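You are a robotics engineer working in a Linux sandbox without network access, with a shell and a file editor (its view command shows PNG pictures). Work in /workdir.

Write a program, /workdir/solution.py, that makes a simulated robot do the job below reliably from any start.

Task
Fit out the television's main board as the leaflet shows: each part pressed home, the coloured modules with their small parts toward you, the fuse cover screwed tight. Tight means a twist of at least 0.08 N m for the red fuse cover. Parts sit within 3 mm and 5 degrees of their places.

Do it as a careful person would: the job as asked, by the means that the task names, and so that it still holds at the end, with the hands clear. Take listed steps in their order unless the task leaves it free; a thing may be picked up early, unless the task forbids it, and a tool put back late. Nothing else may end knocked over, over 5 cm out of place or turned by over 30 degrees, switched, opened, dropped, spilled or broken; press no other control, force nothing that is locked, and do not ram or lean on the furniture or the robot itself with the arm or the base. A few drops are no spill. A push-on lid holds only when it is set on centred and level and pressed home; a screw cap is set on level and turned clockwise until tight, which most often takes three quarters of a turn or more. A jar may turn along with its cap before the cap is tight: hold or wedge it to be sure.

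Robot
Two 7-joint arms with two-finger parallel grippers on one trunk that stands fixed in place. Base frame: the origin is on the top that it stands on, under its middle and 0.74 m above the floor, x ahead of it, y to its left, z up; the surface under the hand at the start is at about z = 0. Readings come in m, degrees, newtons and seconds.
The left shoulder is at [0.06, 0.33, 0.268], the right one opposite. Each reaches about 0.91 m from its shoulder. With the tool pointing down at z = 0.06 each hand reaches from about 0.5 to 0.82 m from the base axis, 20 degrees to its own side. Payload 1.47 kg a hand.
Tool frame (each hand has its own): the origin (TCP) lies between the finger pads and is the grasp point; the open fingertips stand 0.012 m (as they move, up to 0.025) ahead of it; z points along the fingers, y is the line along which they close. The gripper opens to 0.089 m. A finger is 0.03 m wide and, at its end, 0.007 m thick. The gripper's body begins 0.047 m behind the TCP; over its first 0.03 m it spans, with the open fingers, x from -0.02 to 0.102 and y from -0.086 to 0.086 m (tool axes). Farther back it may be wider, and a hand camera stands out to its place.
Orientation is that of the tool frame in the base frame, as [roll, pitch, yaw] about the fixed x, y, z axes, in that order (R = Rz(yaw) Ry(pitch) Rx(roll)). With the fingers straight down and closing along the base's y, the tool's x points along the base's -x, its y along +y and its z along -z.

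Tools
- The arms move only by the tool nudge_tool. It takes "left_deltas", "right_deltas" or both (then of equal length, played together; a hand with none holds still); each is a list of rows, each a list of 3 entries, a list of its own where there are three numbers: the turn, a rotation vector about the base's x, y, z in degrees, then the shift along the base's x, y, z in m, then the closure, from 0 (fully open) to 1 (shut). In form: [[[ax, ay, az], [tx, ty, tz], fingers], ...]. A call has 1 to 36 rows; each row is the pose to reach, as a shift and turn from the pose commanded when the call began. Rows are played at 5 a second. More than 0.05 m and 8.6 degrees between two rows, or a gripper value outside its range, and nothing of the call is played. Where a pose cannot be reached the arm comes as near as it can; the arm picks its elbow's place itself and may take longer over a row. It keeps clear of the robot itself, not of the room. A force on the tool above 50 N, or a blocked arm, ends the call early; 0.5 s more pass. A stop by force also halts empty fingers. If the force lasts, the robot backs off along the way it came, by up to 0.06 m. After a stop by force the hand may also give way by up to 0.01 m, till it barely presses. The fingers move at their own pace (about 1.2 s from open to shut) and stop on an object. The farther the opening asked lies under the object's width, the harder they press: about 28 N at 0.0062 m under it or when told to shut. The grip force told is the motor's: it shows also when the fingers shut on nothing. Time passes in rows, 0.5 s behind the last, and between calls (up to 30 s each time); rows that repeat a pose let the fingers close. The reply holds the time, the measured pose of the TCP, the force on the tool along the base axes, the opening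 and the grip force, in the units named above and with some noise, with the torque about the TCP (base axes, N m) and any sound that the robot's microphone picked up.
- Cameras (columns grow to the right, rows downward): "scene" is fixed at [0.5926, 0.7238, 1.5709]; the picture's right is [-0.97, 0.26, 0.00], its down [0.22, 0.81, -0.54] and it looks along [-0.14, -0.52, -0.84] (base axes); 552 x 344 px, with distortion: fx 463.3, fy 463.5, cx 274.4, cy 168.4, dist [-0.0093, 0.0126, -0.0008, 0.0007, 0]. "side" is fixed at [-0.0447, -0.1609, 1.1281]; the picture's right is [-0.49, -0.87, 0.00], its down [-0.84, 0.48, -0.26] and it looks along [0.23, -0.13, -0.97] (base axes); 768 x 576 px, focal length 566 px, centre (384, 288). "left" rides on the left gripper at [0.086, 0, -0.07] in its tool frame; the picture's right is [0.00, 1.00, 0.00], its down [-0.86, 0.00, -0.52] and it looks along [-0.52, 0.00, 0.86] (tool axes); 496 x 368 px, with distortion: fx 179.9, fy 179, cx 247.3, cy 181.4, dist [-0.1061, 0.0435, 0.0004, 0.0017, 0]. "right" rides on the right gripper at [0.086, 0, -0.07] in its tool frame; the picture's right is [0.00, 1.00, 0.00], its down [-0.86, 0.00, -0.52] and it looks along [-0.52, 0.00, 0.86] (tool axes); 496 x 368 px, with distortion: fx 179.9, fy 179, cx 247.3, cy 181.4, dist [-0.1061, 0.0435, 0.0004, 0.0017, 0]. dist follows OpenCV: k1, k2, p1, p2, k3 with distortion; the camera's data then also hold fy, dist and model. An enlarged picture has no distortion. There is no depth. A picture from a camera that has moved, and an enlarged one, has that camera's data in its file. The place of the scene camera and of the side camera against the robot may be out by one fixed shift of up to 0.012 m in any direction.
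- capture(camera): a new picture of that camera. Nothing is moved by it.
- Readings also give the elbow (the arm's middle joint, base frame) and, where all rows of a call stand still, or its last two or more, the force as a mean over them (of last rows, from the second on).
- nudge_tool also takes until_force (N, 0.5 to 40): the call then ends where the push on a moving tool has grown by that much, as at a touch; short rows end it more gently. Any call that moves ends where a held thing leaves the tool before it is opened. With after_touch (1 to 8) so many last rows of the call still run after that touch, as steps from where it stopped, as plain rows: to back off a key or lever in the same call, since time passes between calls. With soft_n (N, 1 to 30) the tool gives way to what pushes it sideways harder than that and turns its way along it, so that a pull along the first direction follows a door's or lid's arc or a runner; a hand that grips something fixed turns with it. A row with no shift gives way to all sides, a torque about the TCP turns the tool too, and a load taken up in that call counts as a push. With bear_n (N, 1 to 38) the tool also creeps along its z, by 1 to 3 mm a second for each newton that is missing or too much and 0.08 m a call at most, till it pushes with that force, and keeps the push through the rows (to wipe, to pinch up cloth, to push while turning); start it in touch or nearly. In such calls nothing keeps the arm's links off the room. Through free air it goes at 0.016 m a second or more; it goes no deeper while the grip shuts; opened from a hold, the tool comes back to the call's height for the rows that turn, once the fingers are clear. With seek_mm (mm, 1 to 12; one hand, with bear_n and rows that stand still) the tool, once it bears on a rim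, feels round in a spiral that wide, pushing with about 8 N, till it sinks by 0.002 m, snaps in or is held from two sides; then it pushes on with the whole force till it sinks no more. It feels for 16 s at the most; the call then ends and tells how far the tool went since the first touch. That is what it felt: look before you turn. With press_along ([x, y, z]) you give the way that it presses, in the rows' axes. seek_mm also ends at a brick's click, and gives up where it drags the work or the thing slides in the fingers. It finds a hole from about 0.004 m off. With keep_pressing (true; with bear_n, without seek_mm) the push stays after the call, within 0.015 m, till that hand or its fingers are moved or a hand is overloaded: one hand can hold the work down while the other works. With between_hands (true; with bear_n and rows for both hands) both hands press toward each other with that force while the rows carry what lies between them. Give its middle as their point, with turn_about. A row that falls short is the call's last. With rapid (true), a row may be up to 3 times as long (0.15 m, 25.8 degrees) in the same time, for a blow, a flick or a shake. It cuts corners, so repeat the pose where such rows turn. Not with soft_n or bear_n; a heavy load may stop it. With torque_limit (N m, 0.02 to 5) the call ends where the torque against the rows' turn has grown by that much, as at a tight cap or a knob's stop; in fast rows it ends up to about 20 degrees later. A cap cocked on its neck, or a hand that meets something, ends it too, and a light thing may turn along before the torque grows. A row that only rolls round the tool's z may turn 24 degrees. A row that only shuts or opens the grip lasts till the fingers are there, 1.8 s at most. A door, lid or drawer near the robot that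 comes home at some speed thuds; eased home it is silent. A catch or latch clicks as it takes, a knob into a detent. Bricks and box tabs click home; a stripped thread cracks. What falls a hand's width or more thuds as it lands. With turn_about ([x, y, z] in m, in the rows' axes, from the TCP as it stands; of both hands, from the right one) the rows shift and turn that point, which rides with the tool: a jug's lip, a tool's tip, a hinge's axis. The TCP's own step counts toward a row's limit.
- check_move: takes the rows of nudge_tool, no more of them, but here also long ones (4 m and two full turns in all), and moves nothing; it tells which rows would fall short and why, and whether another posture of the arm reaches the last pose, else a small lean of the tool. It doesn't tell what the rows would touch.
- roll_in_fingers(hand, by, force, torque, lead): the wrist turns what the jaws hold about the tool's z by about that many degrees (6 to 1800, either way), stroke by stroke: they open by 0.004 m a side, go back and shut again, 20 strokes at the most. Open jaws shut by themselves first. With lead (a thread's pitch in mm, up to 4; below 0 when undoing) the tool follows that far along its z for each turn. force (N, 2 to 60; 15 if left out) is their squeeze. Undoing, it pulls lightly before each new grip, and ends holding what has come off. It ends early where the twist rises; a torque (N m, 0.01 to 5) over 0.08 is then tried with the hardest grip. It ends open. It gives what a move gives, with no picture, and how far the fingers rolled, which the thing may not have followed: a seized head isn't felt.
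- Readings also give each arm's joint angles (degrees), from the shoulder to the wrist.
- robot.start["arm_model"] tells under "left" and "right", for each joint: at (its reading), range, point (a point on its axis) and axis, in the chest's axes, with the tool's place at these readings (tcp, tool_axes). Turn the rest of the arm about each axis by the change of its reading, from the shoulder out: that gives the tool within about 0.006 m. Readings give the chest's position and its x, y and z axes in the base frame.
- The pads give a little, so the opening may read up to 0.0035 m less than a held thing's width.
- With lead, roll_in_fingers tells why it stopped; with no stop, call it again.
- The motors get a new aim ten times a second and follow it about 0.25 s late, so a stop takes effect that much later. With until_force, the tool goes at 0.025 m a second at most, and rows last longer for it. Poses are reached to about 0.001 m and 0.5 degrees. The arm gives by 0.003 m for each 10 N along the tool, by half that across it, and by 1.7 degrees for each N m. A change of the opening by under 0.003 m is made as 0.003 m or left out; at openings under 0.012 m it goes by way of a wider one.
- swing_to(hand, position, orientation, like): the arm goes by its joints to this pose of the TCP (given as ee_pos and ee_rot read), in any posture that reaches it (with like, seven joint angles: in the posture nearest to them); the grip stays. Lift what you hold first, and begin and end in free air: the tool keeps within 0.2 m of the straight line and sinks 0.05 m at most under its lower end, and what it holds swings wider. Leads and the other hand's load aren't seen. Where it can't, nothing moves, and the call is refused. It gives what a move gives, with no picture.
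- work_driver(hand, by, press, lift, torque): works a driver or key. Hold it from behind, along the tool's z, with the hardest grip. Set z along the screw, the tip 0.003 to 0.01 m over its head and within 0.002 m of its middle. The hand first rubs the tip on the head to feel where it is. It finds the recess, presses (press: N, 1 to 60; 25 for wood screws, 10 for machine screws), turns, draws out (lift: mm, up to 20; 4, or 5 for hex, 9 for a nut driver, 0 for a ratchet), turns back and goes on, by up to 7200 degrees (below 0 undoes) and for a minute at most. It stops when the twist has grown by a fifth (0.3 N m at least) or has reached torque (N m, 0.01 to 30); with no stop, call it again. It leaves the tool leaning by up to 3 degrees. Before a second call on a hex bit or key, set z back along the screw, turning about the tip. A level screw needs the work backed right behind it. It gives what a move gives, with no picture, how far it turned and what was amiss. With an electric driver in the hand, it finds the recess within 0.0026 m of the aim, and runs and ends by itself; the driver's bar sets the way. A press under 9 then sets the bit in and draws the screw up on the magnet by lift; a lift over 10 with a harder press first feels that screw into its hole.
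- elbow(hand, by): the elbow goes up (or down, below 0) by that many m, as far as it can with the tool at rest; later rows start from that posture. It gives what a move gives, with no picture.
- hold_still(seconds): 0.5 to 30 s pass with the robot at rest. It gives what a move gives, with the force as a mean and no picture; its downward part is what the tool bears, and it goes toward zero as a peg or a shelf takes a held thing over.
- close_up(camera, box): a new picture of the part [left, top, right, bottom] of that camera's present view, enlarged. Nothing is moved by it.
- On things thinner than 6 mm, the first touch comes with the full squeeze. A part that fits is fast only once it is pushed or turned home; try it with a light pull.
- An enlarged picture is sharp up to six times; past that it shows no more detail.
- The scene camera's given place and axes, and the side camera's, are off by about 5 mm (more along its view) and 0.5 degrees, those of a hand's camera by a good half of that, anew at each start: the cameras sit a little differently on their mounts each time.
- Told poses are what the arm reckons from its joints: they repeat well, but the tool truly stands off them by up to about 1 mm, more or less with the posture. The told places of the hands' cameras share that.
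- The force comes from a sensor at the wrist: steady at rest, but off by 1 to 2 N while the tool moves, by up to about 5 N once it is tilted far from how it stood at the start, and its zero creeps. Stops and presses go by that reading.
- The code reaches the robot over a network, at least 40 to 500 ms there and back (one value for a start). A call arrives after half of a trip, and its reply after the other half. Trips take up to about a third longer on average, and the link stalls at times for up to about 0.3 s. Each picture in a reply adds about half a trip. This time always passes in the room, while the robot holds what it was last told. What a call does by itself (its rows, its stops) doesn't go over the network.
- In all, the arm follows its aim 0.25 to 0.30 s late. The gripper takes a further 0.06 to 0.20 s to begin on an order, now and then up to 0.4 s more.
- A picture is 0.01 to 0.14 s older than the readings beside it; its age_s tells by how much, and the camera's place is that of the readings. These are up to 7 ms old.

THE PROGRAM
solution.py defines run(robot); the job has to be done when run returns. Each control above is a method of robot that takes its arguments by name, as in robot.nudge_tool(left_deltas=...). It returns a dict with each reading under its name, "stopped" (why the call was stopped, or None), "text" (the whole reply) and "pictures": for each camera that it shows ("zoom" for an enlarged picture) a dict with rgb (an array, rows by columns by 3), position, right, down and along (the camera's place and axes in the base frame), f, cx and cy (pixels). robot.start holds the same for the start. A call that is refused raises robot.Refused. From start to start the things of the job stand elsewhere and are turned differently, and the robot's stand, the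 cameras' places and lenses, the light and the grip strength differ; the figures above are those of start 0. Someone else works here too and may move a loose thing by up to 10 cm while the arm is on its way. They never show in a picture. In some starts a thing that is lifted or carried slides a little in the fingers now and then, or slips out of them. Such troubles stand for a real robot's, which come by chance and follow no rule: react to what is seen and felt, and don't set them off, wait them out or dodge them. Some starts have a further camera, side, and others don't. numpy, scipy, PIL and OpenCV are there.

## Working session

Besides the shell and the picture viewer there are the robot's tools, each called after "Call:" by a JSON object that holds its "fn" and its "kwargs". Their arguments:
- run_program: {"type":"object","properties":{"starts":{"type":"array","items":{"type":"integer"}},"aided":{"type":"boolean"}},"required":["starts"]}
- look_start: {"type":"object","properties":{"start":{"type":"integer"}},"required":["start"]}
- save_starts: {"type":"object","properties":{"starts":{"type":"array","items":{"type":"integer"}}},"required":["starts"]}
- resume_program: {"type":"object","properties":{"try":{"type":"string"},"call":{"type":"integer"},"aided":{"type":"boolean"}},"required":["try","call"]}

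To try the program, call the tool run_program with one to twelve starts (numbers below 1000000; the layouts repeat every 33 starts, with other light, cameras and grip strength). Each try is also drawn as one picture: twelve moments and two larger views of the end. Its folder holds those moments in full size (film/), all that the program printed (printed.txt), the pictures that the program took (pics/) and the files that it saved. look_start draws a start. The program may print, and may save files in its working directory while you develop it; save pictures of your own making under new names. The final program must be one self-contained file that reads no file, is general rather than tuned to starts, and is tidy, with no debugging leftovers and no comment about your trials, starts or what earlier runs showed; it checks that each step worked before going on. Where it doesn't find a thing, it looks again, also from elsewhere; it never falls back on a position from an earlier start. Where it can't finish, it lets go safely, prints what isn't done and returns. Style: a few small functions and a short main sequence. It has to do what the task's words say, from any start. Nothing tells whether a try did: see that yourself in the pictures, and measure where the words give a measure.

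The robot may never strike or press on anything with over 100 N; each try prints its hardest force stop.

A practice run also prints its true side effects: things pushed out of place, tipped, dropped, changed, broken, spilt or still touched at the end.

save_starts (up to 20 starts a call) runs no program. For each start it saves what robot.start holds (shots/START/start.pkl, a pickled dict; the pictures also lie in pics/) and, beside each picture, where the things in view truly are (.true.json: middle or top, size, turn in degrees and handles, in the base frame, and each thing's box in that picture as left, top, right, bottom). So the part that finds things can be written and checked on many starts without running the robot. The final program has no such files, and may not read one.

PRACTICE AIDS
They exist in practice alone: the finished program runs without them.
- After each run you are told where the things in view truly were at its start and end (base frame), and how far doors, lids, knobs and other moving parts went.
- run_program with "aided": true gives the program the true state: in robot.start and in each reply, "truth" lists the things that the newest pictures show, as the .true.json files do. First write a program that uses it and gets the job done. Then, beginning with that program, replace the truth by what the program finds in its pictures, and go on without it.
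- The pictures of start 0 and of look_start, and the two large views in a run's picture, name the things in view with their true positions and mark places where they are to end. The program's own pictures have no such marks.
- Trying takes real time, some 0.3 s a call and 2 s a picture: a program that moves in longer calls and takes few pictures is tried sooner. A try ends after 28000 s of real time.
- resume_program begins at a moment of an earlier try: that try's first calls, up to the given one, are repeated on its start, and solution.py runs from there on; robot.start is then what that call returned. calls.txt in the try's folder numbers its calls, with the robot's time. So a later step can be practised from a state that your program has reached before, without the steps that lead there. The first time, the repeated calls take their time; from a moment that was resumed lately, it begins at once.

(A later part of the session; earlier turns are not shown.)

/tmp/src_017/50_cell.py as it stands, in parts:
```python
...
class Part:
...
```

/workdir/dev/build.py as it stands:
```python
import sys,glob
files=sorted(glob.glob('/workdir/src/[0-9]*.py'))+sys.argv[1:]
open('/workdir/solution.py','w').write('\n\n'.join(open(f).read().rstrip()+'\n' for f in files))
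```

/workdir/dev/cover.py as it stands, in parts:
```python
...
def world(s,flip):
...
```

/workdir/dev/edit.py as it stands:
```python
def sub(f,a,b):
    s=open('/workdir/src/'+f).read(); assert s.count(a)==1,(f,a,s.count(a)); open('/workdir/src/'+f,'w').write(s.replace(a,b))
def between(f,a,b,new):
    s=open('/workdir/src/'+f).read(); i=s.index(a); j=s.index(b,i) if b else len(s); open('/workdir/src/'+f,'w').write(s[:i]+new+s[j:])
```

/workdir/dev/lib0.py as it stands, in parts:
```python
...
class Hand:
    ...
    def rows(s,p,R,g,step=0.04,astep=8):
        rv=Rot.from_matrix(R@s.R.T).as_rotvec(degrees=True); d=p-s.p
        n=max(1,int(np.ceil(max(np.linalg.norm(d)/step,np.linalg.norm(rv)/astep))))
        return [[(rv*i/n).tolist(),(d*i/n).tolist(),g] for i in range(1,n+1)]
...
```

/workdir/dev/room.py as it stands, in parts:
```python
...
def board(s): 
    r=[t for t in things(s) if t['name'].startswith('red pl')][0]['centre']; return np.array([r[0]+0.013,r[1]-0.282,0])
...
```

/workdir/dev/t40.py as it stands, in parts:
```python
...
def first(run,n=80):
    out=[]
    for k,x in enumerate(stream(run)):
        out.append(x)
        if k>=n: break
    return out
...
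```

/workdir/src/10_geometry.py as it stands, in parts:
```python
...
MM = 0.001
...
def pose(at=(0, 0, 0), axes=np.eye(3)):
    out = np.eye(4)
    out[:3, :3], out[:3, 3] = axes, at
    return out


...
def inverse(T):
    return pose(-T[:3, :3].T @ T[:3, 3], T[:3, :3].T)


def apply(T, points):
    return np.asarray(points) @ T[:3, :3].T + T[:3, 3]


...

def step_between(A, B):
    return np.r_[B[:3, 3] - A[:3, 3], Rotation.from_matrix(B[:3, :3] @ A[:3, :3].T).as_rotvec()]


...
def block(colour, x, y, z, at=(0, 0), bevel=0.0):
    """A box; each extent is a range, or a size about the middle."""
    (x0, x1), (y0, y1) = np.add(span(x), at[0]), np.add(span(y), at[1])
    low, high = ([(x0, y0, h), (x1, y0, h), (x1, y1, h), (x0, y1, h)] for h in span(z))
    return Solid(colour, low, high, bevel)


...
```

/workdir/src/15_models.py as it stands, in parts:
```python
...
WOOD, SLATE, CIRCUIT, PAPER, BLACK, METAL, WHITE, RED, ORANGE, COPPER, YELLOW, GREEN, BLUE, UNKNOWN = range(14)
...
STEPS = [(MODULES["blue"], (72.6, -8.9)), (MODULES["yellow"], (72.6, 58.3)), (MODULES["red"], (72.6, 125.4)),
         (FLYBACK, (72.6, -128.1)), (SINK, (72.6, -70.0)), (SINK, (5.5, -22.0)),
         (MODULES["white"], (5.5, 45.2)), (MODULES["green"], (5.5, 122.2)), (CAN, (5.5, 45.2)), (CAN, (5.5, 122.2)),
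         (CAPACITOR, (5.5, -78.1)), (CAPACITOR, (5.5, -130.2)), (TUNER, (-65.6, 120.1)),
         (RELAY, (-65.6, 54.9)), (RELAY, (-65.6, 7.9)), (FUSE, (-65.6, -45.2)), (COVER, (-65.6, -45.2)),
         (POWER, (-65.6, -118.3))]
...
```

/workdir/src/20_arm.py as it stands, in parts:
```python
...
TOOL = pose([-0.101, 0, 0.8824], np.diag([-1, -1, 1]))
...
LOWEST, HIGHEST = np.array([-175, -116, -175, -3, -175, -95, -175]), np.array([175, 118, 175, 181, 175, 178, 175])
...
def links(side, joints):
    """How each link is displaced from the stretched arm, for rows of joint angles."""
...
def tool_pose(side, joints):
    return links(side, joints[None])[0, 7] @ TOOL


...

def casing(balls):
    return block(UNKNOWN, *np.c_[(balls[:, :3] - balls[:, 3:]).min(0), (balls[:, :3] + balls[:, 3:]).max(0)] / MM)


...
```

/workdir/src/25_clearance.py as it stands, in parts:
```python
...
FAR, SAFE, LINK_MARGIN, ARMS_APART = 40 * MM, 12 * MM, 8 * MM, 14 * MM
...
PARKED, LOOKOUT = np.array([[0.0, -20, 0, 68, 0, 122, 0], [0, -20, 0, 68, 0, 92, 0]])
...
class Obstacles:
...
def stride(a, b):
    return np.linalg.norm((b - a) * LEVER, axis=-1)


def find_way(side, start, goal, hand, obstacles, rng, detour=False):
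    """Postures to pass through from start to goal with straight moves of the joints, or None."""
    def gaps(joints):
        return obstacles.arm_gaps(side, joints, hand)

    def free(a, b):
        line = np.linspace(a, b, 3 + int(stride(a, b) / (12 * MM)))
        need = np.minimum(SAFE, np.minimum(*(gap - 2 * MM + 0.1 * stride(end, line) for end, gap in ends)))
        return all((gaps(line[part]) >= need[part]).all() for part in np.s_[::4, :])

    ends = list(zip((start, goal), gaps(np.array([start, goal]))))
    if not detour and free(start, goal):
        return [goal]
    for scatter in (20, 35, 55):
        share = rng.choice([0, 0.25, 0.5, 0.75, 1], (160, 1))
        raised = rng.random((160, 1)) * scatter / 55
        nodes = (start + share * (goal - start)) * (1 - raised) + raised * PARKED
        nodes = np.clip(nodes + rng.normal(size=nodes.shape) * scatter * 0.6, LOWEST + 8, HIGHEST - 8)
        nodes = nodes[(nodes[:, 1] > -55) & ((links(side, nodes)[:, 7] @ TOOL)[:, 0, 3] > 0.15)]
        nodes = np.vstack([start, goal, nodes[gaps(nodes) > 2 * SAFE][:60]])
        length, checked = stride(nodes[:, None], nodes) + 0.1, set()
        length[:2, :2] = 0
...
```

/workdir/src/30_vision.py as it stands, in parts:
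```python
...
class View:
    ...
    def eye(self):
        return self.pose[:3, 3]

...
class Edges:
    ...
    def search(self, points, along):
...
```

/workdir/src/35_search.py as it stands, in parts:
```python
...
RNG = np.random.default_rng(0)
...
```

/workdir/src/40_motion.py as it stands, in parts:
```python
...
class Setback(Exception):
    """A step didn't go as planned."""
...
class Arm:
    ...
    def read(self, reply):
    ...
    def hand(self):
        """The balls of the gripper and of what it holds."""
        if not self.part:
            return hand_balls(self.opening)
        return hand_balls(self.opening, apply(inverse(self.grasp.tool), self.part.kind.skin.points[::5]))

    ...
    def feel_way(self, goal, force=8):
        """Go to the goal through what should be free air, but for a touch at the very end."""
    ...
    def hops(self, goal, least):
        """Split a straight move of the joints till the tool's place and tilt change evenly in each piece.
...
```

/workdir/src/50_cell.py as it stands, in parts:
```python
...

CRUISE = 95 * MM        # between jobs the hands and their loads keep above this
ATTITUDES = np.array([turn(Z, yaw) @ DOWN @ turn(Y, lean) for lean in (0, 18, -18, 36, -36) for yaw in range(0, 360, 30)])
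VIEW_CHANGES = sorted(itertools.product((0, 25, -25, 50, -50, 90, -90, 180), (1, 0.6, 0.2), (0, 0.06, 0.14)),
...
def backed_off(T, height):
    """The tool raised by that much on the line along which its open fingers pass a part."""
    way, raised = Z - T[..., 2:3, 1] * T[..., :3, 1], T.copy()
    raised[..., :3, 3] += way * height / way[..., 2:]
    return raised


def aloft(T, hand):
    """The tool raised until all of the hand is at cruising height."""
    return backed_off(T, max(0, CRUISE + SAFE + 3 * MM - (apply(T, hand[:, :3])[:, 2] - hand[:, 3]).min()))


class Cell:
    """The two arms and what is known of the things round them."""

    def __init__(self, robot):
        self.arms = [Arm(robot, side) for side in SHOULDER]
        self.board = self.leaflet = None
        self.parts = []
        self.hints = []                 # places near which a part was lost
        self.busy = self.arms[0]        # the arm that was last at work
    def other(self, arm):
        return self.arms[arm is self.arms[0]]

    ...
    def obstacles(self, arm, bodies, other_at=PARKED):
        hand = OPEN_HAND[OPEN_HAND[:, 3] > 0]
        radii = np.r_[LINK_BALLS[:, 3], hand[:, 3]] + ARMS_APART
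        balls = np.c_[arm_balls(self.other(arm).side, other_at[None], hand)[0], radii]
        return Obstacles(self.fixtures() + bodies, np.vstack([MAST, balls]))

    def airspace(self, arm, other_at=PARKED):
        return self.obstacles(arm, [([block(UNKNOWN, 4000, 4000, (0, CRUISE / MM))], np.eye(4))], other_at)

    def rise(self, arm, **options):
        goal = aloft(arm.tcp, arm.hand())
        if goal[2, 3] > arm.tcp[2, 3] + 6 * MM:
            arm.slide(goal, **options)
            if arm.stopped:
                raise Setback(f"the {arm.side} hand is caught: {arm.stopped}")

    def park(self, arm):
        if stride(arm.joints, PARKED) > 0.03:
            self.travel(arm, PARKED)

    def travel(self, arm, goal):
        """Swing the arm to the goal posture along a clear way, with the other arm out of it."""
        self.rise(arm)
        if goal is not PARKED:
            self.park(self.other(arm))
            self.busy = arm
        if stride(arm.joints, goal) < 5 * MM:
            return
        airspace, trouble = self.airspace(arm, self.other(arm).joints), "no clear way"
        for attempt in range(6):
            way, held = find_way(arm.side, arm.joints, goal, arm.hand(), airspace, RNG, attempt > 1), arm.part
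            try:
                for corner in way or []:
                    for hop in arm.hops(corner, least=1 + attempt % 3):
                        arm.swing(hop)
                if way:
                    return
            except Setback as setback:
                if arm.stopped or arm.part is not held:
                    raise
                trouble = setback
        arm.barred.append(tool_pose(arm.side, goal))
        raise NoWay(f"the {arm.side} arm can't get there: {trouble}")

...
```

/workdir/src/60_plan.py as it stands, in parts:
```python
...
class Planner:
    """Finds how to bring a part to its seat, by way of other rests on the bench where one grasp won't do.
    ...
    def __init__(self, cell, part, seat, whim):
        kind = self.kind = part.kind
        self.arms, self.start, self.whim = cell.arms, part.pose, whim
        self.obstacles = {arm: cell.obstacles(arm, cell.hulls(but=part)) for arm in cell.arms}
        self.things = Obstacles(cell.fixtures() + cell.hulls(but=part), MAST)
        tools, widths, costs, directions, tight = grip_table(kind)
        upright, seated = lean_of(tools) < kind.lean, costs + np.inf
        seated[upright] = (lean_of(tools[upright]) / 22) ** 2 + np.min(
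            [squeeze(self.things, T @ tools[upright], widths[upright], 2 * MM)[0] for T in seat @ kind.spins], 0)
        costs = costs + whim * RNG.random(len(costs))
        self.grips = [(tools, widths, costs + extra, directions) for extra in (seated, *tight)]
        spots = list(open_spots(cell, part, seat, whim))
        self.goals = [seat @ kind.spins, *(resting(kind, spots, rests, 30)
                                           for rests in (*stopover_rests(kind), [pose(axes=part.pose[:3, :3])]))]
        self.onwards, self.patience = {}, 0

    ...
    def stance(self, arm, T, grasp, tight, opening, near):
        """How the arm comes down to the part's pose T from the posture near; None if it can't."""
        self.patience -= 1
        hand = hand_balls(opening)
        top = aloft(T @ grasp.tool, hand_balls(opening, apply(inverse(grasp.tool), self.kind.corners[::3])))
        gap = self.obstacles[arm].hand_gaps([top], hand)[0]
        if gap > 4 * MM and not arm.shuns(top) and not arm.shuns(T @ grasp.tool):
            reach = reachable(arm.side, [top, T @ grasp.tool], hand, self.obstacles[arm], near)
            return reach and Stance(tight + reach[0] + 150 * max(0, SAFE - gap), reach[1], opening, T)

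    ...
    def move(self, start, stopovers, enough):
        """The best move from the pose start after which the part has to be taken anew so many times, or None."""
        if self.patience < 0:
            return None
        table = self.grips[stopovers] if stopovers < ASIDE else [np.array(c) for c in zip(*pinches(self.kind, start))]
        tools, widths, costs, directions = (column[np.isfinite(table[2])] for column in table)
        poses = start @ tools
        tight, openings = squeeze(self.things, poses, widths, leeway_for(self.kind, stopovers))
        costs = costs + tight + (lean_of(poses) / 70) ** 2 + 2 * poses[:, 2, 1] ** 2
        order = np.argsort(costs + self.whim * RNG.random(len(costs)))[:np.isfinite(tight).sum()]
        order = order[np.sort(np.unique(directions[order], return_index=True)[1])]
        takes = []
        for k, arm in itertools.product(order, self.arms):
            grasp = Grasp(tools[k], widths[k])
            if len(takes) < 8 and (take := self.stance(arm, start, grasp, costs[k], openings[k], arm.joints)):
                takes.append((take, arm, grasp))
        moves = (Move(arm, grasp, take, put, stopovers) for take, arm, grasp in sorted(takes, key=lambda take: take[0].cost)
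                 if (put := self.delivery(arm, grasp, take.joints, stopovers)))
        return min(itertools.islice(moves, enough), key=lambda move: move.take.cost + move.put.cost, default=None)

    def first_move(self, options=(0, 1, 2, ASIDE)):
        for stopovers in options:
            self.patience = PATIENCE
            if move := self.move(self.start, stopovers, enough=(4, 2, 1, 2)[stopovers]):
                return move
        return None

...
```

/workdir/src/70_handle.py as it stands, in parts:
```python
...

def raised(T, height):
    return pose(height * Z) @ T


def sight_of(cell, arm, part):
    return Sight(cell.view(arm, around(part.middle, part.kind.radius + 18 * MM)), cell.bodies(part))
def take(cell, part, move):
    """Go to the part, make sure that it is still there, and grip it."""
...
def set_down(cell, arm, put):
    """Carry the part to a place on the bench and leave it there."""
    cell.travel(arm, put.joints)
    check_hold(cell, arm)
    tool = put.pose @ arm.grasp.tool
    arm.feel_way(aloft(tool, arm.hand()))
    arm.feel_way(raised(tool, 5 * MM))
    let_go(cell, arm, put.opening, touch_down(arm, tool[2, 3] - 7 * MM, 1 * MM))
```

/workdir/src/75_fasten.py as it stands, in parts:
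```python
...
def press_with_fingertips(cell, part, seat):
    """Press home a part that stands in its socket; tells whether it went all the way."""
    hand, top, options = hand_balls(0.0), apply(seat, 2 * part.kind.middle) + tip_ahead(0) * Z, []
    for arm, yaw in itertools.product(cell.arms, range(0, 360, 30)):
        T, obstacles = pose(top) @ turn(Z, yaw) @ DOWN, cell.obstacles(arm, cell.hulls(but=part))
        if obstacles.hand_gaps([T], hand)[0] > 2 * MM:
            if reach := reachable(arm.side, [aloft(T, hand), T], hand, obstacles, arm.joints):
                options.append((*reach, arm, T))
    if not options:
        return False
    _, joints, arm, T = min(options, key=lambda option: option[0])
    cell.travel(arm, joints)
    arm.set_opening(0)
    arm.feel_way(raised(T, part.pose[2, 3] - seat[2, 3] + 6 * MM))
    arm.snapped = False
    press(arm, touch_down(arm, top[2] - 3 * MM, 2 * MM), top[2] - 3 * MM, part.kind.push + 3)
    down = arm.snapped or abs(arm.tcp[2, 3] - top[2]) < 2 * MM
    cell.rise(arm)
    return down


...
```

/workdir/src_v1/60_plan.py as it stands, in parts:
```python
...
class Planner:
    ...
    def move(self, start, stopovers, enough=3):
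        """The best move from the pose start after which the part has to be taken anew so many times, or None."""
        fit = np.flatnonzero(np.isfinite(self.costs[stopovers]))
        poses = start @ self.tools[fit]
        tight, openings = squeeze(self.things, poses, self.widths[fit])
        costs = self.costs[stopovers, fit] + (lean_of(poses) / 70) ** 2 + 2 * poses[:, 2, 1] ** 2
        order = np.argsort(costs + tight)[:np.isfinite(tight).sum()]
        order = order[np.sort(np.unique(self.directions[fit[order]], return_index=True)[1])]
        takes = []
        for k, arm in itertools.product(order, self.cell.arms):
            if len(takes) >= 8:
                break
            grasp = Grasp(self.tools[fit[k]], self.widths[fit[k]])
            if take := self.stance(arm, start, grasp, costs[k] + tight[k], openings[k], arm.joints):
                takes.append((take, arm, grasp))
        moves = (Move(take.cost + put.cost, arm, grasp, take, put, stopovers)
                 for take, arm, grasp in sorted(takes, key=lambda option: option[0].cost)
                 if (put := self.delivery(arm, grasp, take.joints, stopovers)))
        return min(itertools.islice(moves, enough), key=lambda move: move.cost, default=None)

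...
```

```bash
cd /workdir; export OMP_NUM_THREADS=1 OPENBLAS_NUM_THREADS=1; cat dev/t61.py; timeout 500 python3 dev/t61.py "02[7-9]*" | cut -c1-170
```

```text
# where dropped parts end up
import re,glob,sys,pickle,numpy as np
rows=[]
for f in sorted(sum((glob.glob(f'runs/{a}/log.txt') for a in sys.argv[1:]),[])):
    L=open(f).read().split('\n'); board=None; want={}
    for i,l in enumerate(L):
        if 'locate_bench' in l: board=np.array(re.search(r'\[(.*?)\]',l)[1].split(),float)
        if m:=re.search(r'SETBACK the (.*) slipped',l):
            call=int(l.split()[0]); name=m[1]
            nxt=next((x for x in L[i+1:i+60] if re.search(r'inspect\S* (%s.* ->  \[|.* -> IS %s)'%(name[:9],name),x)),None)
            if nxt: want[call]=(name,np.array(re.search(r'->[^\[]*\[(.*?)\]',nxt)[1].split(),float))
            else: want[call]=(name,None)
    if not want or not glob.glob(f.replace('log.txt','rec.pkl')): continue
    h=open(f.replace('log.txt','rec.pkl'),'rb'); n=-1; prev=None
    while n<max(want):
        try: name,kw,r=pickle.load(h)
        except EOFError: break
        n+=1
        if n in want:
            side=kw.get('hand') or ('left' if 'left_deltas' in kw else 'right'); p=np.array(r[side+'_ee_pos'])*1e3; q=np.array(prev[side+'_ee_pos'])*1e3; k,at=want[n]
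            rows.append((name[:5],k[:9],f[5:8]+f[14:17],p[2],np.linalg.norm((p-q)[:2]),np.linalg.norm((at-p)[:2]) if at is not None else -1,(at-board)[:2] if at is not None else 0))
        if not isinstance(r,str) and 'left_ee_pos' in r: prev=r
for r in sorted(rows,key=lambda r:(r[0],r[5])): print('%s %-9s %s z %3.0f moved %3.0f lands %3.0f %s'%(*r[:6],np.round(r[6]).astype(int)))
nudge shield ca 029446 z 120 moved   0 lands   2 [140 108]
nudge heat sink 028442 z  43 moved   0 lands   7 [-189  -76]
nudge tuner     027431 z  43 moved   1 lands  15 [-183  114]
nudge heat sink 029451 z  87 moved   1 lands  17 [ 150 -110]
nudge capacitor 027433 z  72 moved   1 lands  19 [ 104 -253]
nudge power tra 029451 z 147 moved   0 lands  20 [ 197 -434]
nudge heat sink 028442 z  51 moved   1 lands  26 [-192  160]
nudge flyback t 029449 z  87 moved   2 lands  31 [ 116 -494]
nudge capacitor 029452 z 132 moved   1 lands  47 [-215   78]
nudge capacitor 029448 z  61 moved   0 lands  56 [-226   -2]
nudge relay     028438 z  47 moved   2 lands  56 [ 102 -507]
nudge relay     027431 z  38 moved   1 lands  56 [ 357 -287]
nudge power tra 029451 z 157 moved   0 lands  65 [ 290 -487]
nudge capacitor 029448 z  73 moved   1 lands  73 [-268 -102]
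nudge capacitor 029452 z  96 moved   0 lands  73 [-225   -4]
nudge capacitor 029446 z 126 moved   0 lands  90 [ 111 -472]
nudge capacitor 028439 z 124 moved   0 lands 101 [ 187 -527]
swing relay     027431 z 163 moved  33 lands  -1 0
swing relay     029449 z 192 moved  36 lands  -1 0
swing power tra 029451 z 149 moved   1 lands   1 [ 199 -434]
swing tuner     027430 z 138 moved  16 lands   3 [170 313]
swing heat sink 028439 z 144 moved  19 lands   8 [  93 -484]
swing flyback t 029446 z 151 moved  40 lands  32 [-146  -10]
swing relay     027433 z 151 moved 342 lands  36 [-50 -28]
swing capacitor 029452 z 153 moved  49 lands  54 [  53 -160]
swing relay     027430 z 147 moved 133 lands  58 [-140  203]
swing relay     029452 z 185 moved  54 lands  65 [-84 -22]
swing tuner     029452 z 283 moved  10 lands  74 [285 462]
swing relay     029451 z 145 moved  48 lands  76 [  38 -445]
swing capacitor 027430 z 141 moved  71 lands 113 [124 -51]
swing heat sink 027431 z 166 moved  11 lands 123 [ 202 -234]
swing flyback t 028444 z 168 moved  14 lands 132 [ 156 -556]
swing relay     028445 z 174 moved  43 lands 138 [-322   29]
swing capacitor 029451 z 165 moved  51 lands 139 [ 177 -464]
swing heat sink 029448 z 177 moved  36 lands 156 [-158 -523]
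swing relay     028439 z 164 moved   0 lands 171 [-179  -74]
```

```bash
cd /workdir; export OMP_NUM_THREADS=1 OPENBLAS_NUM_THREADS=1; grep -l "DROP mode" runs/*/log.txt | cut -d/ -f2 | tr '\n' ' '; python3 - <<'E'
import re,glob,numpy as np
for f in sorted(glob.glob('runs/*/log.txt')):
    L=open(f).read().split('\n'); board=None
    for i,l in enumerate(L):
        if 'locate_bench' in l: board=np.array(re.search(r'\[(.*?)\]',l)[1].split(),float)
        if m:=re.search(r'DROP mode (\d) (.*) at \[(.*?)\]',l):
            name=m[2]; p=np.array(m[3].split(),float)
            nxt=next((x for x in L[i+1:i+60] if re.search(r'inspect\S* (%s.* ->  \[|.* -> IS %s)'%(name[:9],name),x)),None)
            at=np.array(re.search(r'->[^\[]*\[(.*?)\]',nxt)[1].split(),float)-board if nxt else None
            print(name[-6:],'z%d'%p[2],'%d'%np.linalg.norm((at-p)[:2]) if nxt else 'lost',end='; ')
E
echo; grep -n -A3 "relay slipped" runs/027_start431/log.txt | cut -c1-200; tail -3 runs/027_start431/log.txt | cut -c1-200
```

```text
025_start365 025_start366 025_start370 025_start374 025_start377 025_start381 025_start386 025_start391 026_start398 026_start401 026_start405 026_start409 026_start412 026_start418 026_start423 026_start427 module z165 22; module z167 80; module z164 lost; module z167 87; fuse z157 64; module z166 132; module z166 5; module z166 28; module z175 58; module z165 9; fuse z191 551; module z181 36; module z165 1; module z173 40; module z165 lost; module z165 97; fuse z158 46; module z165 37; module z166 22; module z167 97; module z233 lost; module z165 21; fuse z303 95; module z165 30; module z176 36; module z165 22; module z166 2; module z165 7; fuse z157 3; module z165 61; module z165 14; module z174 117; module z165 421; module z167 115; fuse z351 455; module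 z169 117; module z138 43; module z165 44; module z165 lost; module z165 80; fuse z172 lost; module z165 94; module z165 35; module z165 49; module z165 218; module z206 197; fuse z174 5; module z172 94; module z172 1; module z203 165; module z185 101; module z173 67; fuse z332 167; module z183 72; module z171 74; module z184 205; module z172 26; module z172 84; fuse z169 lost; module z174 63; module z165 91; module z172 41; module z142 130; module z171 130; fuse z194 11; module z169 30; module z173 26; module z169 31; module z173 24; module z139 71; fuse z158 54; module z172 4; module z176 100; module z171 23; module z173 lost; module z172 23; fuse z158 61; module z188 lost; module z135 56; module z192 112; module z188 101; fuse z158 22; module z223 113; module z171 71; module z185 56; module z172 49; module z136 20; fuse z339 56; module z167 28; module z223 lost; module z169 lost; module z172 7; module z171 22; fuse z170 24; 
286:1653  2792 SETBACK the relay slipped out of the fingers
287-1653  2792 FORGET relay [ 691. -240.  128.] carry
288-1670  2818 inspect(3s) relay [ 717 -224    5] ->  [ 715.1 -225.8    9.5] z[87 50  3] y[-50  87   0]  (rel:0.46 rel*:0.46)
289-1670  2818 survey(3s) missing [] fuse [ 288 -325   23]; power  [ 399 -428   19]; fuse c [235 -30  14]; relay [ 715 -226   10]
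--
299:1723  2924 SETBACK the relay slipped out of the fingers
300-1723  2924 FORGET relay [ 629. -239.   11.] carry
301-1743  2954 inspect relay [295  68  46] -> NOTHING  ()
302-1763  2981 inspect(2s) relay [378 192  50] -> NOTHING  (rel:0.03 rel*:0.19)
4647  7467 inspect relay [295  68  46] -> NOTHING  ()
4658  7486 SETBACK no relay is to be found
4662  7494 END wall 5258 cpu 480Traceback (most recent call last):
  File "<stdin>", line 5, in <module>
TypeError: 'NoneType' object is not subscriptable
```

```bash
cd /workdir; cp -r src /tmp/src_before_skim; cd dev; cat > /tmp/e.py <<'E'
from edit import *
sub('10_geometry.py','''def step_between(A, B):''','''def raised(T, height):
    return pose(height * Z) @ T


def step_between(A, B):''')
sub('70_handle.py','''def raised(T, height):
    return pose(height * Z) @ T


''','')
sub('20_arm.py','''def casing(balls):''','''def posture_near(side, joints, goal):
    """The joint angles changed by as little as brings the tool to a pose close by."""
    for _ in range(3):
        T, *nudged = links(side, joints + np.eye(8, 7, -1))[:, 7] @ TOOL
        jacobian = np.transpose([step_between(T, other) for other in nudged])
        joints = joints + np.linalg.lstsq(jacobian, step_between(T, goal), rcond=0.02)[0]
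    return np.clip(joints, LOWEST + 4, HIGHEST - 4)


def casing(balls):''')
sub('25_clearance.py','''def find_way(side, start, goal, hand, obstacles, rng, detour=False):
    """Postures to pass through from start to goal with straight moves of the joints, or None."""
''','''def find_way(side, start, goal, hand, obstacles, rng, favourites):
    """Postures to pass through from start to goal with straight moves of the joints, or None.

    The favourite ways are tried first.
    """
''')
sub('25_clearance.py','''    if not detour and free(start, goal):
        return [goal]
''','''    for way in favourites:
        if all(map(free, [start, *way], way)):
            return way
''')
between('50_cell.py','CRUISE = ','ATTITUDES =','''CRUISE = 95 * MM        # between jobs the hands keep above this
SKIM = 58 * MM          # beside the board a part is carried lower, so that it doesn't fall far if it slips
OVER_BOARD = block(UNKNOWN, 190, 320, (0, CRUISE / MM))
''')
between('50_cell.py','def aloft','class Cell','')
between('50_cell.py','    def airspace','    def park','''    def airspace(self, arm, other_at=PARKED):
        ground = [([block(UNKNOWN, 4000, 4000, (0, (SKIM if arm.part else CRUISE) / MM))], np.eye(4))]
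        return self.obstacles(arm, ground + [([OVER_BOARD], self.board)] * bool(arm.part), other_at)

    def headroom(self, T, hand, laden):
        """How far all of the hand is above its cruising height."""
        centres, floor = apply(T, hand[:, :3]), CRUISE
        if laden:
            beside = (np.abs(apply(inverse(self.board), centres)) - OVER_BOARD.half)[:, :2].max(1) - hand[:, 3]
            floor = np.interp(beside, (20 * MM, 80 * MM), (CRUISE, SKIM))
        return (centres[:, 2] - hand[:, 3] - floor).min() - SAFE - 3 * MM

    def aloft(self, T, hand, laden=False):
        return backed_off(T, max(0, -self.headroom(T, hand, laden)))

    def rise(self, arm, **options):
        goal = self.aloft(arm.tcp, arm.hand(), arm.part)
        if goal[2, 3] > arm.tcp[2, 3] + 6 * MM:
            arm.slide(goal, **options)
            if arm.stopped:
                raise Setback(f"the {arm.side} hand is caught: {arm.stopped}")

    def skimming(self, arm, joints, spare=0.0):
        """The posture with the laden hand raised or lowered to its cruising height, and so much more."""
        T = tool_pose(arm.side, joints)
        return posture_near(arm.side, joints, raised(T, spare - max(-0.1, min(self.headroom(T, arm.hand(), True), 0.15))))

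    def plain_ways(self, arm, goal):
        """The straight way to the goal, and before it, for a laden hand, ways that follow it at a low height."""
        for spare, least in ((4 * MM, 2), (12 * MM, 4), (30 * MM, 4)) if arm.part else ():
            yield [*(self.skimming(arm, joints, spare) for joints in arm.hops(goal, least)[:-1]), goal]
        yield [goal]

''')
sub('50_cell.py','''        if stride(arm.joints, goal) < 5 * MM:
            return
''','''        if arm.part:
            goal = self.skimming(arm, goal)
        if stride(arm.joints, goal) < 5 * MM:
            return
''')
sub('50_cell.py','''            way, held = find_way(arm.side, arm.joints, goal, arm.hand(), airspace, RNG, attempt > 1), arm.part
''','''            favourites = self.plain_ways(arm, goal) if attempt < 2 else []
            way, held = find_way(arm.side, arm.joints, goal, arm.hand(), airspace, RNG, favourites), arm.part
''')
sub('60_plan.py','self.arms, self.start, self.whim = cell.arms, part.pose, whim','self.cell, self.start, self.whim = cell, part.pose, whim')
sub('60_plan.py','itertools.product(order, self.arms)','itertools.product(order, self.cell.arms)')
sub('60_plan.py','top = aloft(T @','top = self.cell.aloft(T @')
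sub('70_handle.py','arm.feel_way(aloft(tool, arm.hand()))','arm.feel_way(cell.aloft(tool, arm.hand(), laden=True))')
sub('75_fasten.py','[aloft(T, hand), T]','[cell.aloft(T, hand), T]')
E
PYTHONPATH=. python3 /tmp/e.py; cd ..; grep -n "aloft\|find_way" src/*.py | cut -c1-140; cat > dev/ways2.py <<'E'
"""Carrying ways on the layouts with a make-believe robot: heights and numbers of swings. ways2.py starts"""
from cover import *
def load_z(arm,q):
    T=tool_pose(arm.side,q)@inverse(arm.grasp.tool); return apply(T,arm.part.kind.corners)[:,2].min()*1e3
def test(s):
    cell=world(s,0); t0=time.time(); rows=[]; state={}
    def swing(arm,q):
        if arm.part: state['z']+=[load_z(arm,x) for x in np.linspace(arm.joints,q,4)[1:]]; state['n']+=1; state['len']+=stride(arm.joints,q)
        arm.joints=q; arm.tcp=tool_pose(arm.side,q)
    def slide(arm,goal,**k): arm.joints=NEAR(arm.side,arm.joints,goal); arm.tcp=goal
    Arm.swing=swing; Arm.slide=slide
    for a in cell.arms: a.tcp=tool_pose(a.side,a.joints)
    for kind,at in STEPS:
        seat=cell.board@pose(np.r_[at,kind.seat]*MM); part=next((p for p in cell.parts if p.kind is kind and not p.home),None)
        if part is None: part=Part(kind,seat,True); cell.parts.append(part); continue
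        for rounds in range(4):
            m=Planner(cell,part,seat,0).first_move()
            if m is None: print(s,kind.name,'NO PLAN'); break
            arm=m.arm; arm.joints=m.take.joints; o=cell.other(arm); o.joints=PARKED; o.tcp=tool_pose(o.side,PARKED)
            slide(arm,part.pose@m.grasp.tool); arm.part,arm.grasp,arm.opening=part,m.grasp,m.grasp.width; cell.rise(arm); state.update(z=[load_z(arm,arm.joints)],n=0,len=0); q0=arm.joints
            try: cell.travel(arm,m.put.joints); rows.append((m.stopovers,state['z'][0],np.mean(state['z']),max(state['z']),state['n'],state['len']/stride(q0,m.put.joints),stride(NEAR(arm.side,arm.joints,tool_pose(arm.side,m.put.joints)),m.put.joints)*1e3))
            except NoWay: print(s,kind.name,'NO WAY')
            if V: print(kind.name[:8],np.round(rows[-1],1))
            arm.part=None; part.pose=m.put.pose; arm.barred.clear()
            if not m.stopovers: break
        part.pose,part.home=seat,True
    r=np.array(rows); print(s,'%.0fs'%(time.time()-t0),len(r),'mean',r.mean(0)[1:].round(1),'max',r.max(0)[1:].round(1),'over 200:',(r[:,3]>200).sum(),flush=True)
def NEAR(side,joints,goal):
    for _ in range(6):
        T,*nudged=links(side,joints+np.eye(8,7,-1))[:,7]@TOOL
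        joints=joints+np.linalg.lstsq(np.transpose([step_between(T,o) for o in nudged]),step_between(T,goal),rcond=0.01)[0]
    return joints
if __name__=='__main__':
    from multiprocessing import Pool
    Pool(2).map(test,[int(a) for a in sys.argv[1:] if a.isdigit()],1)
E
export OMP_NUM_THREADS=1 OPENBLAS_NUM_THREADS=1; timeout 280 python3 dev/ways2.py 20 3; mv src /tmp/src_new; cp -r /tmp/src_before_skim src; timeout 280 python3 dev/ways2.py 20 3; rm -r src; mv /tmp/src_new src
```

```text
src/25_clearance.py:70:def find_way(side, start, goal, hand, obstacles, rng, favourites):
src/50_cell.py:68:    def aloft(self, T, hand, laden=False):
src/50_cell.py:72:        goal = self.aloft(arm.tcp, arm.hand(), arm.part)
src/50_cell.py:106:            way, held = find_way(arm.side, arm.joints, goal, arm.hand(), airspace, RNG, favourites), arm.part
src/60_plan.py:179:        top = self.cell.aloft(T @ grasp.tool, hand_balls(opening, apply(inverse(grasp.tool), self.kind.corners[::3])))
src/70_handle.py:97:    arm.feel_way(cell.aloft(tool, arm.hand(), laden=True))
src/75_fasten.py:105:            if reach := reachable(arm.side, [cell.aloft(T, hand), T], hand, obstacles, arm.joints):
20 115s 27 mean [ 75.5  91.9 105.4   5.6   1.    1.9] max [104.2 133.7 174.5  10.    1.2   9.2] over 200: 0
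3 120s 31 mean [ 72.8 100.8 123.4   6.1   1.    1.5] max [ 73.7 200.1 283.   11.    1.2  10.5] over 200: 3
20 119s 27 mean [109.9 132.4 157.9   5.4   1.1   0. ] max [110.  218.8 294.2   9.    1.8   0. ] over 200: 5
3 119s 31 mean [109.8 128.2 147.8   5.2   1.1   0. ] max [110.  218.9 300.4  11.    1.4   0. ] over 200: 6
```

```bash
cd /workdir; export OMP_NUM_THREADS=1 OPENBLAS_NUM_THREADS=1; sed -i 's/            if V: print(kind.name\[:8\],np.round(rows\[-1\],1))/            if V and rows[-1][3]>140: print(s,kind.name[:8],np.round(rows[-1],1),arm.side,(tool_pose(arm.side,q0)[:3,3]*1e3).round(),(arm.tcp[:3,3]*1e3).round(),q0.round(),arm.joints.round())/' dev/ways2.py; timeout 560 python3 dev/ways2.py v 3 20 9 12 1 16
```

```text
20 capacito [  2.   73.  133.7 174.5   6.    1.    0.5] right [ 350. -406.  102.] [ 350. -440.  102.] [-18. -21.   4. 161.   2.  40. -60.] [-101.  -82.   74.  152.   72.   91.  136.]
20 121s 27 mean [ 75.5  91.9 105.4   5.6   1.    1.9] max [104.2 133.7 174.5  10.    1.2   9.2] over 200: 0
3 flyback  [  1.   73.  122.8 195.6   8.    1.2   0.1] right [ 589. -675.  111.] [ 212. -820.  113.] [ -70.   37.   43.  101.  -39.   40. -154.] [-51.  54.   1.  76. -52. 108. 142.]
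3 heat sin [  1.   71.5 148.7 247.2   9.    1.1   2.8] right [ 597. -807.  106.] [ 568. -807.  104.] [-41.  62.  20.  48. -50.  77. -77.] [ -56.   38.   14.   97.  145.   14. -160.]
3 heat sin [  0.   73.  200.1 283.   11.    1.    0. ] right [ 593. -815.  111.] [ 433. -404.  148.] [-36.  62.  -4.  43. -12.  73. -95.] [ -78.  -36.   72.  144.   26.   49. -116.]
3 shield c [  0.   73.  136.2 184.9   8.    1.1   0. ] left [583.  71. 129.] [ 366. -295.  166.] [-12.  28. -18.  97.  10.  56. -69.] [-55.  56. -21.  45.  17.  81.  20.]
3 capacito [  1.   73.  145.6 206.5   6.    1.1   0.2] right [ 481. -813.  108.] [ 459. -800.  107.] [-36.  50.  -6.  65. -24.  77. -62.] [ -53.   24.    4.  119. -154.   24.  160.]
3 tuner [  2.   73.  136.4 178.2   5.    1.    5.4] right [108.  80. 105.] [171. -37. 105.] [ 76.   8.   3. 128.  12.  56.  35.] [-18. -52.  80. 141.  48.  79. -33.]
3 125s 31 mean [ 72.8 100.8 123.4   6.1   1.    1.5] max [ 73.7 200.1 283.   11.    1.2  10.5] over 200: 3
12 flyback  [  2.   98.6 122.9 176.6   9.    1.2   0.5] right [ 460. -230.  132.] [ 614. -633.  106.] [  6.   7.  10. 123.  -6.  64. 168.] [-25.  34.  -9.  93.  25.  49. -78.]
12 flyback  [  1.   73.  123.2 182.1   8.    1.1   2.5] right [ 628. -625.  108.] [ 641. -570.  112.] [-20.  49.  -5.  64.  -9.  76. -51.] [  -2.   31.  -30.  124.  143.   59. -150.]
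12 flyback  [  0.   73.  159.8 219.8   8.    1.    0. ] right [ 660. -570.  121.] [ 383. -318.  158.] [   0.   45.  -33.   76.   25.   66. -125.] [ 12. -24.  -9. 152.  -5.  52. -84.]
12 heat sin [  2.   71.5 118.7 167.4   8.    1.1   0.7] right [  56. -591.  105.] [ 440. -617.  105.] [-48. -26. -35. 158. -30.  59. 154.] [ -34.   18.   -8.  115.   16.   59. -142.]
12 capacito [  0.   73.  133.7 238.   12.    1.3   0. ] right [ 240. -690.  116.] [ 316. -320.  153.] [ 25.  54. -97. 135.  59.  69. 104.] [ 29. -44. -27. 163. -22.  60.  80.]
12 tuner [  0.   73.  125.5 169.9   8.    1.2   0. ] left [640. 170. 121.] [244. -70. 158.] [  8.  35. -29.  92.  19.  59.  63.] [ 21.  33. -94. 127.  38.  61.  -4.]
12 84s 29 mean [ 76.4  97.1 120.3   7.1   1.1   1.2] max [110.  159.8 238.   15.    1.3   8.8] over 200: 2
9 yellow m [  0.   73.  144.5 210.3   8.    1.    0. ] right [187. 425. 128.] [333. 115. 165.] [ 64.  64.  38.  46. -35.  63.   1.] [ 58.   6.  -2. 124.  14.  38. -44.]
9 flyback  [  0.   73.  135.  267.8  12.    1.2   0. ] right [ 370. -420.  118.] [333. -68. 155.] [  82.   77. -108.  149.   68.   88. -128.] [  45.  -12.   -1.  142.   -0.   49. -136.]
9 capacito [  0.   73.  111.5 178.   10.    1.2   0. ] right [ 450. -400.  116.] [266. -18. 153.] [ 79.  57. -98. 136.  61.  71.  95.] [ 54. -12.   3. 143.   1.  49. 116.]
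9 capacito [  0.   73.  109.3 170.5   9.    1.2   0. ] right [ 430. -400.  116.] [266. -70. 153.] [  82.   59. -101.  140.   62.   73.  124.] [ 53. -21.  -1. 151.  -0.  50. 112.]
9 110s 28 mean [ 78.4  94.3 117.8   6.9   1.1   1.2] max [110.  144.5 267.8  14.    1.3  10.1] over 200: 2
1 power tr [  1.   73.  154.2 233.8   9.    1.2   3.8] right [ 690. -448.  116.] [ 605. -600.  112.] [-10.  55.  -7.  51.  13.  87.  27.] [   4.   33.  -42.  128.  140.   67. -146.]
1 103s 27 mean [ 77.   94.1 111.5   6.1   1.    0.7] max [109.8 154.2 233.8  12.    1.2   3.8] over 200: 1
16 126s 31 mean [ 77.2  92.3 105.2   5.7   1.    1. ] max [104.4 110.6 128.5  10.    1.1   5.4] over 200: 0
```

```bash
cd /workdir; python3 dev/build.py dev/hooks.py; python3 -c "import ast;ast.parse(open('solution.py').read())"; df -h . | tail -1
```

```text
/dev/vda        252G   16G   67G  19% /
```

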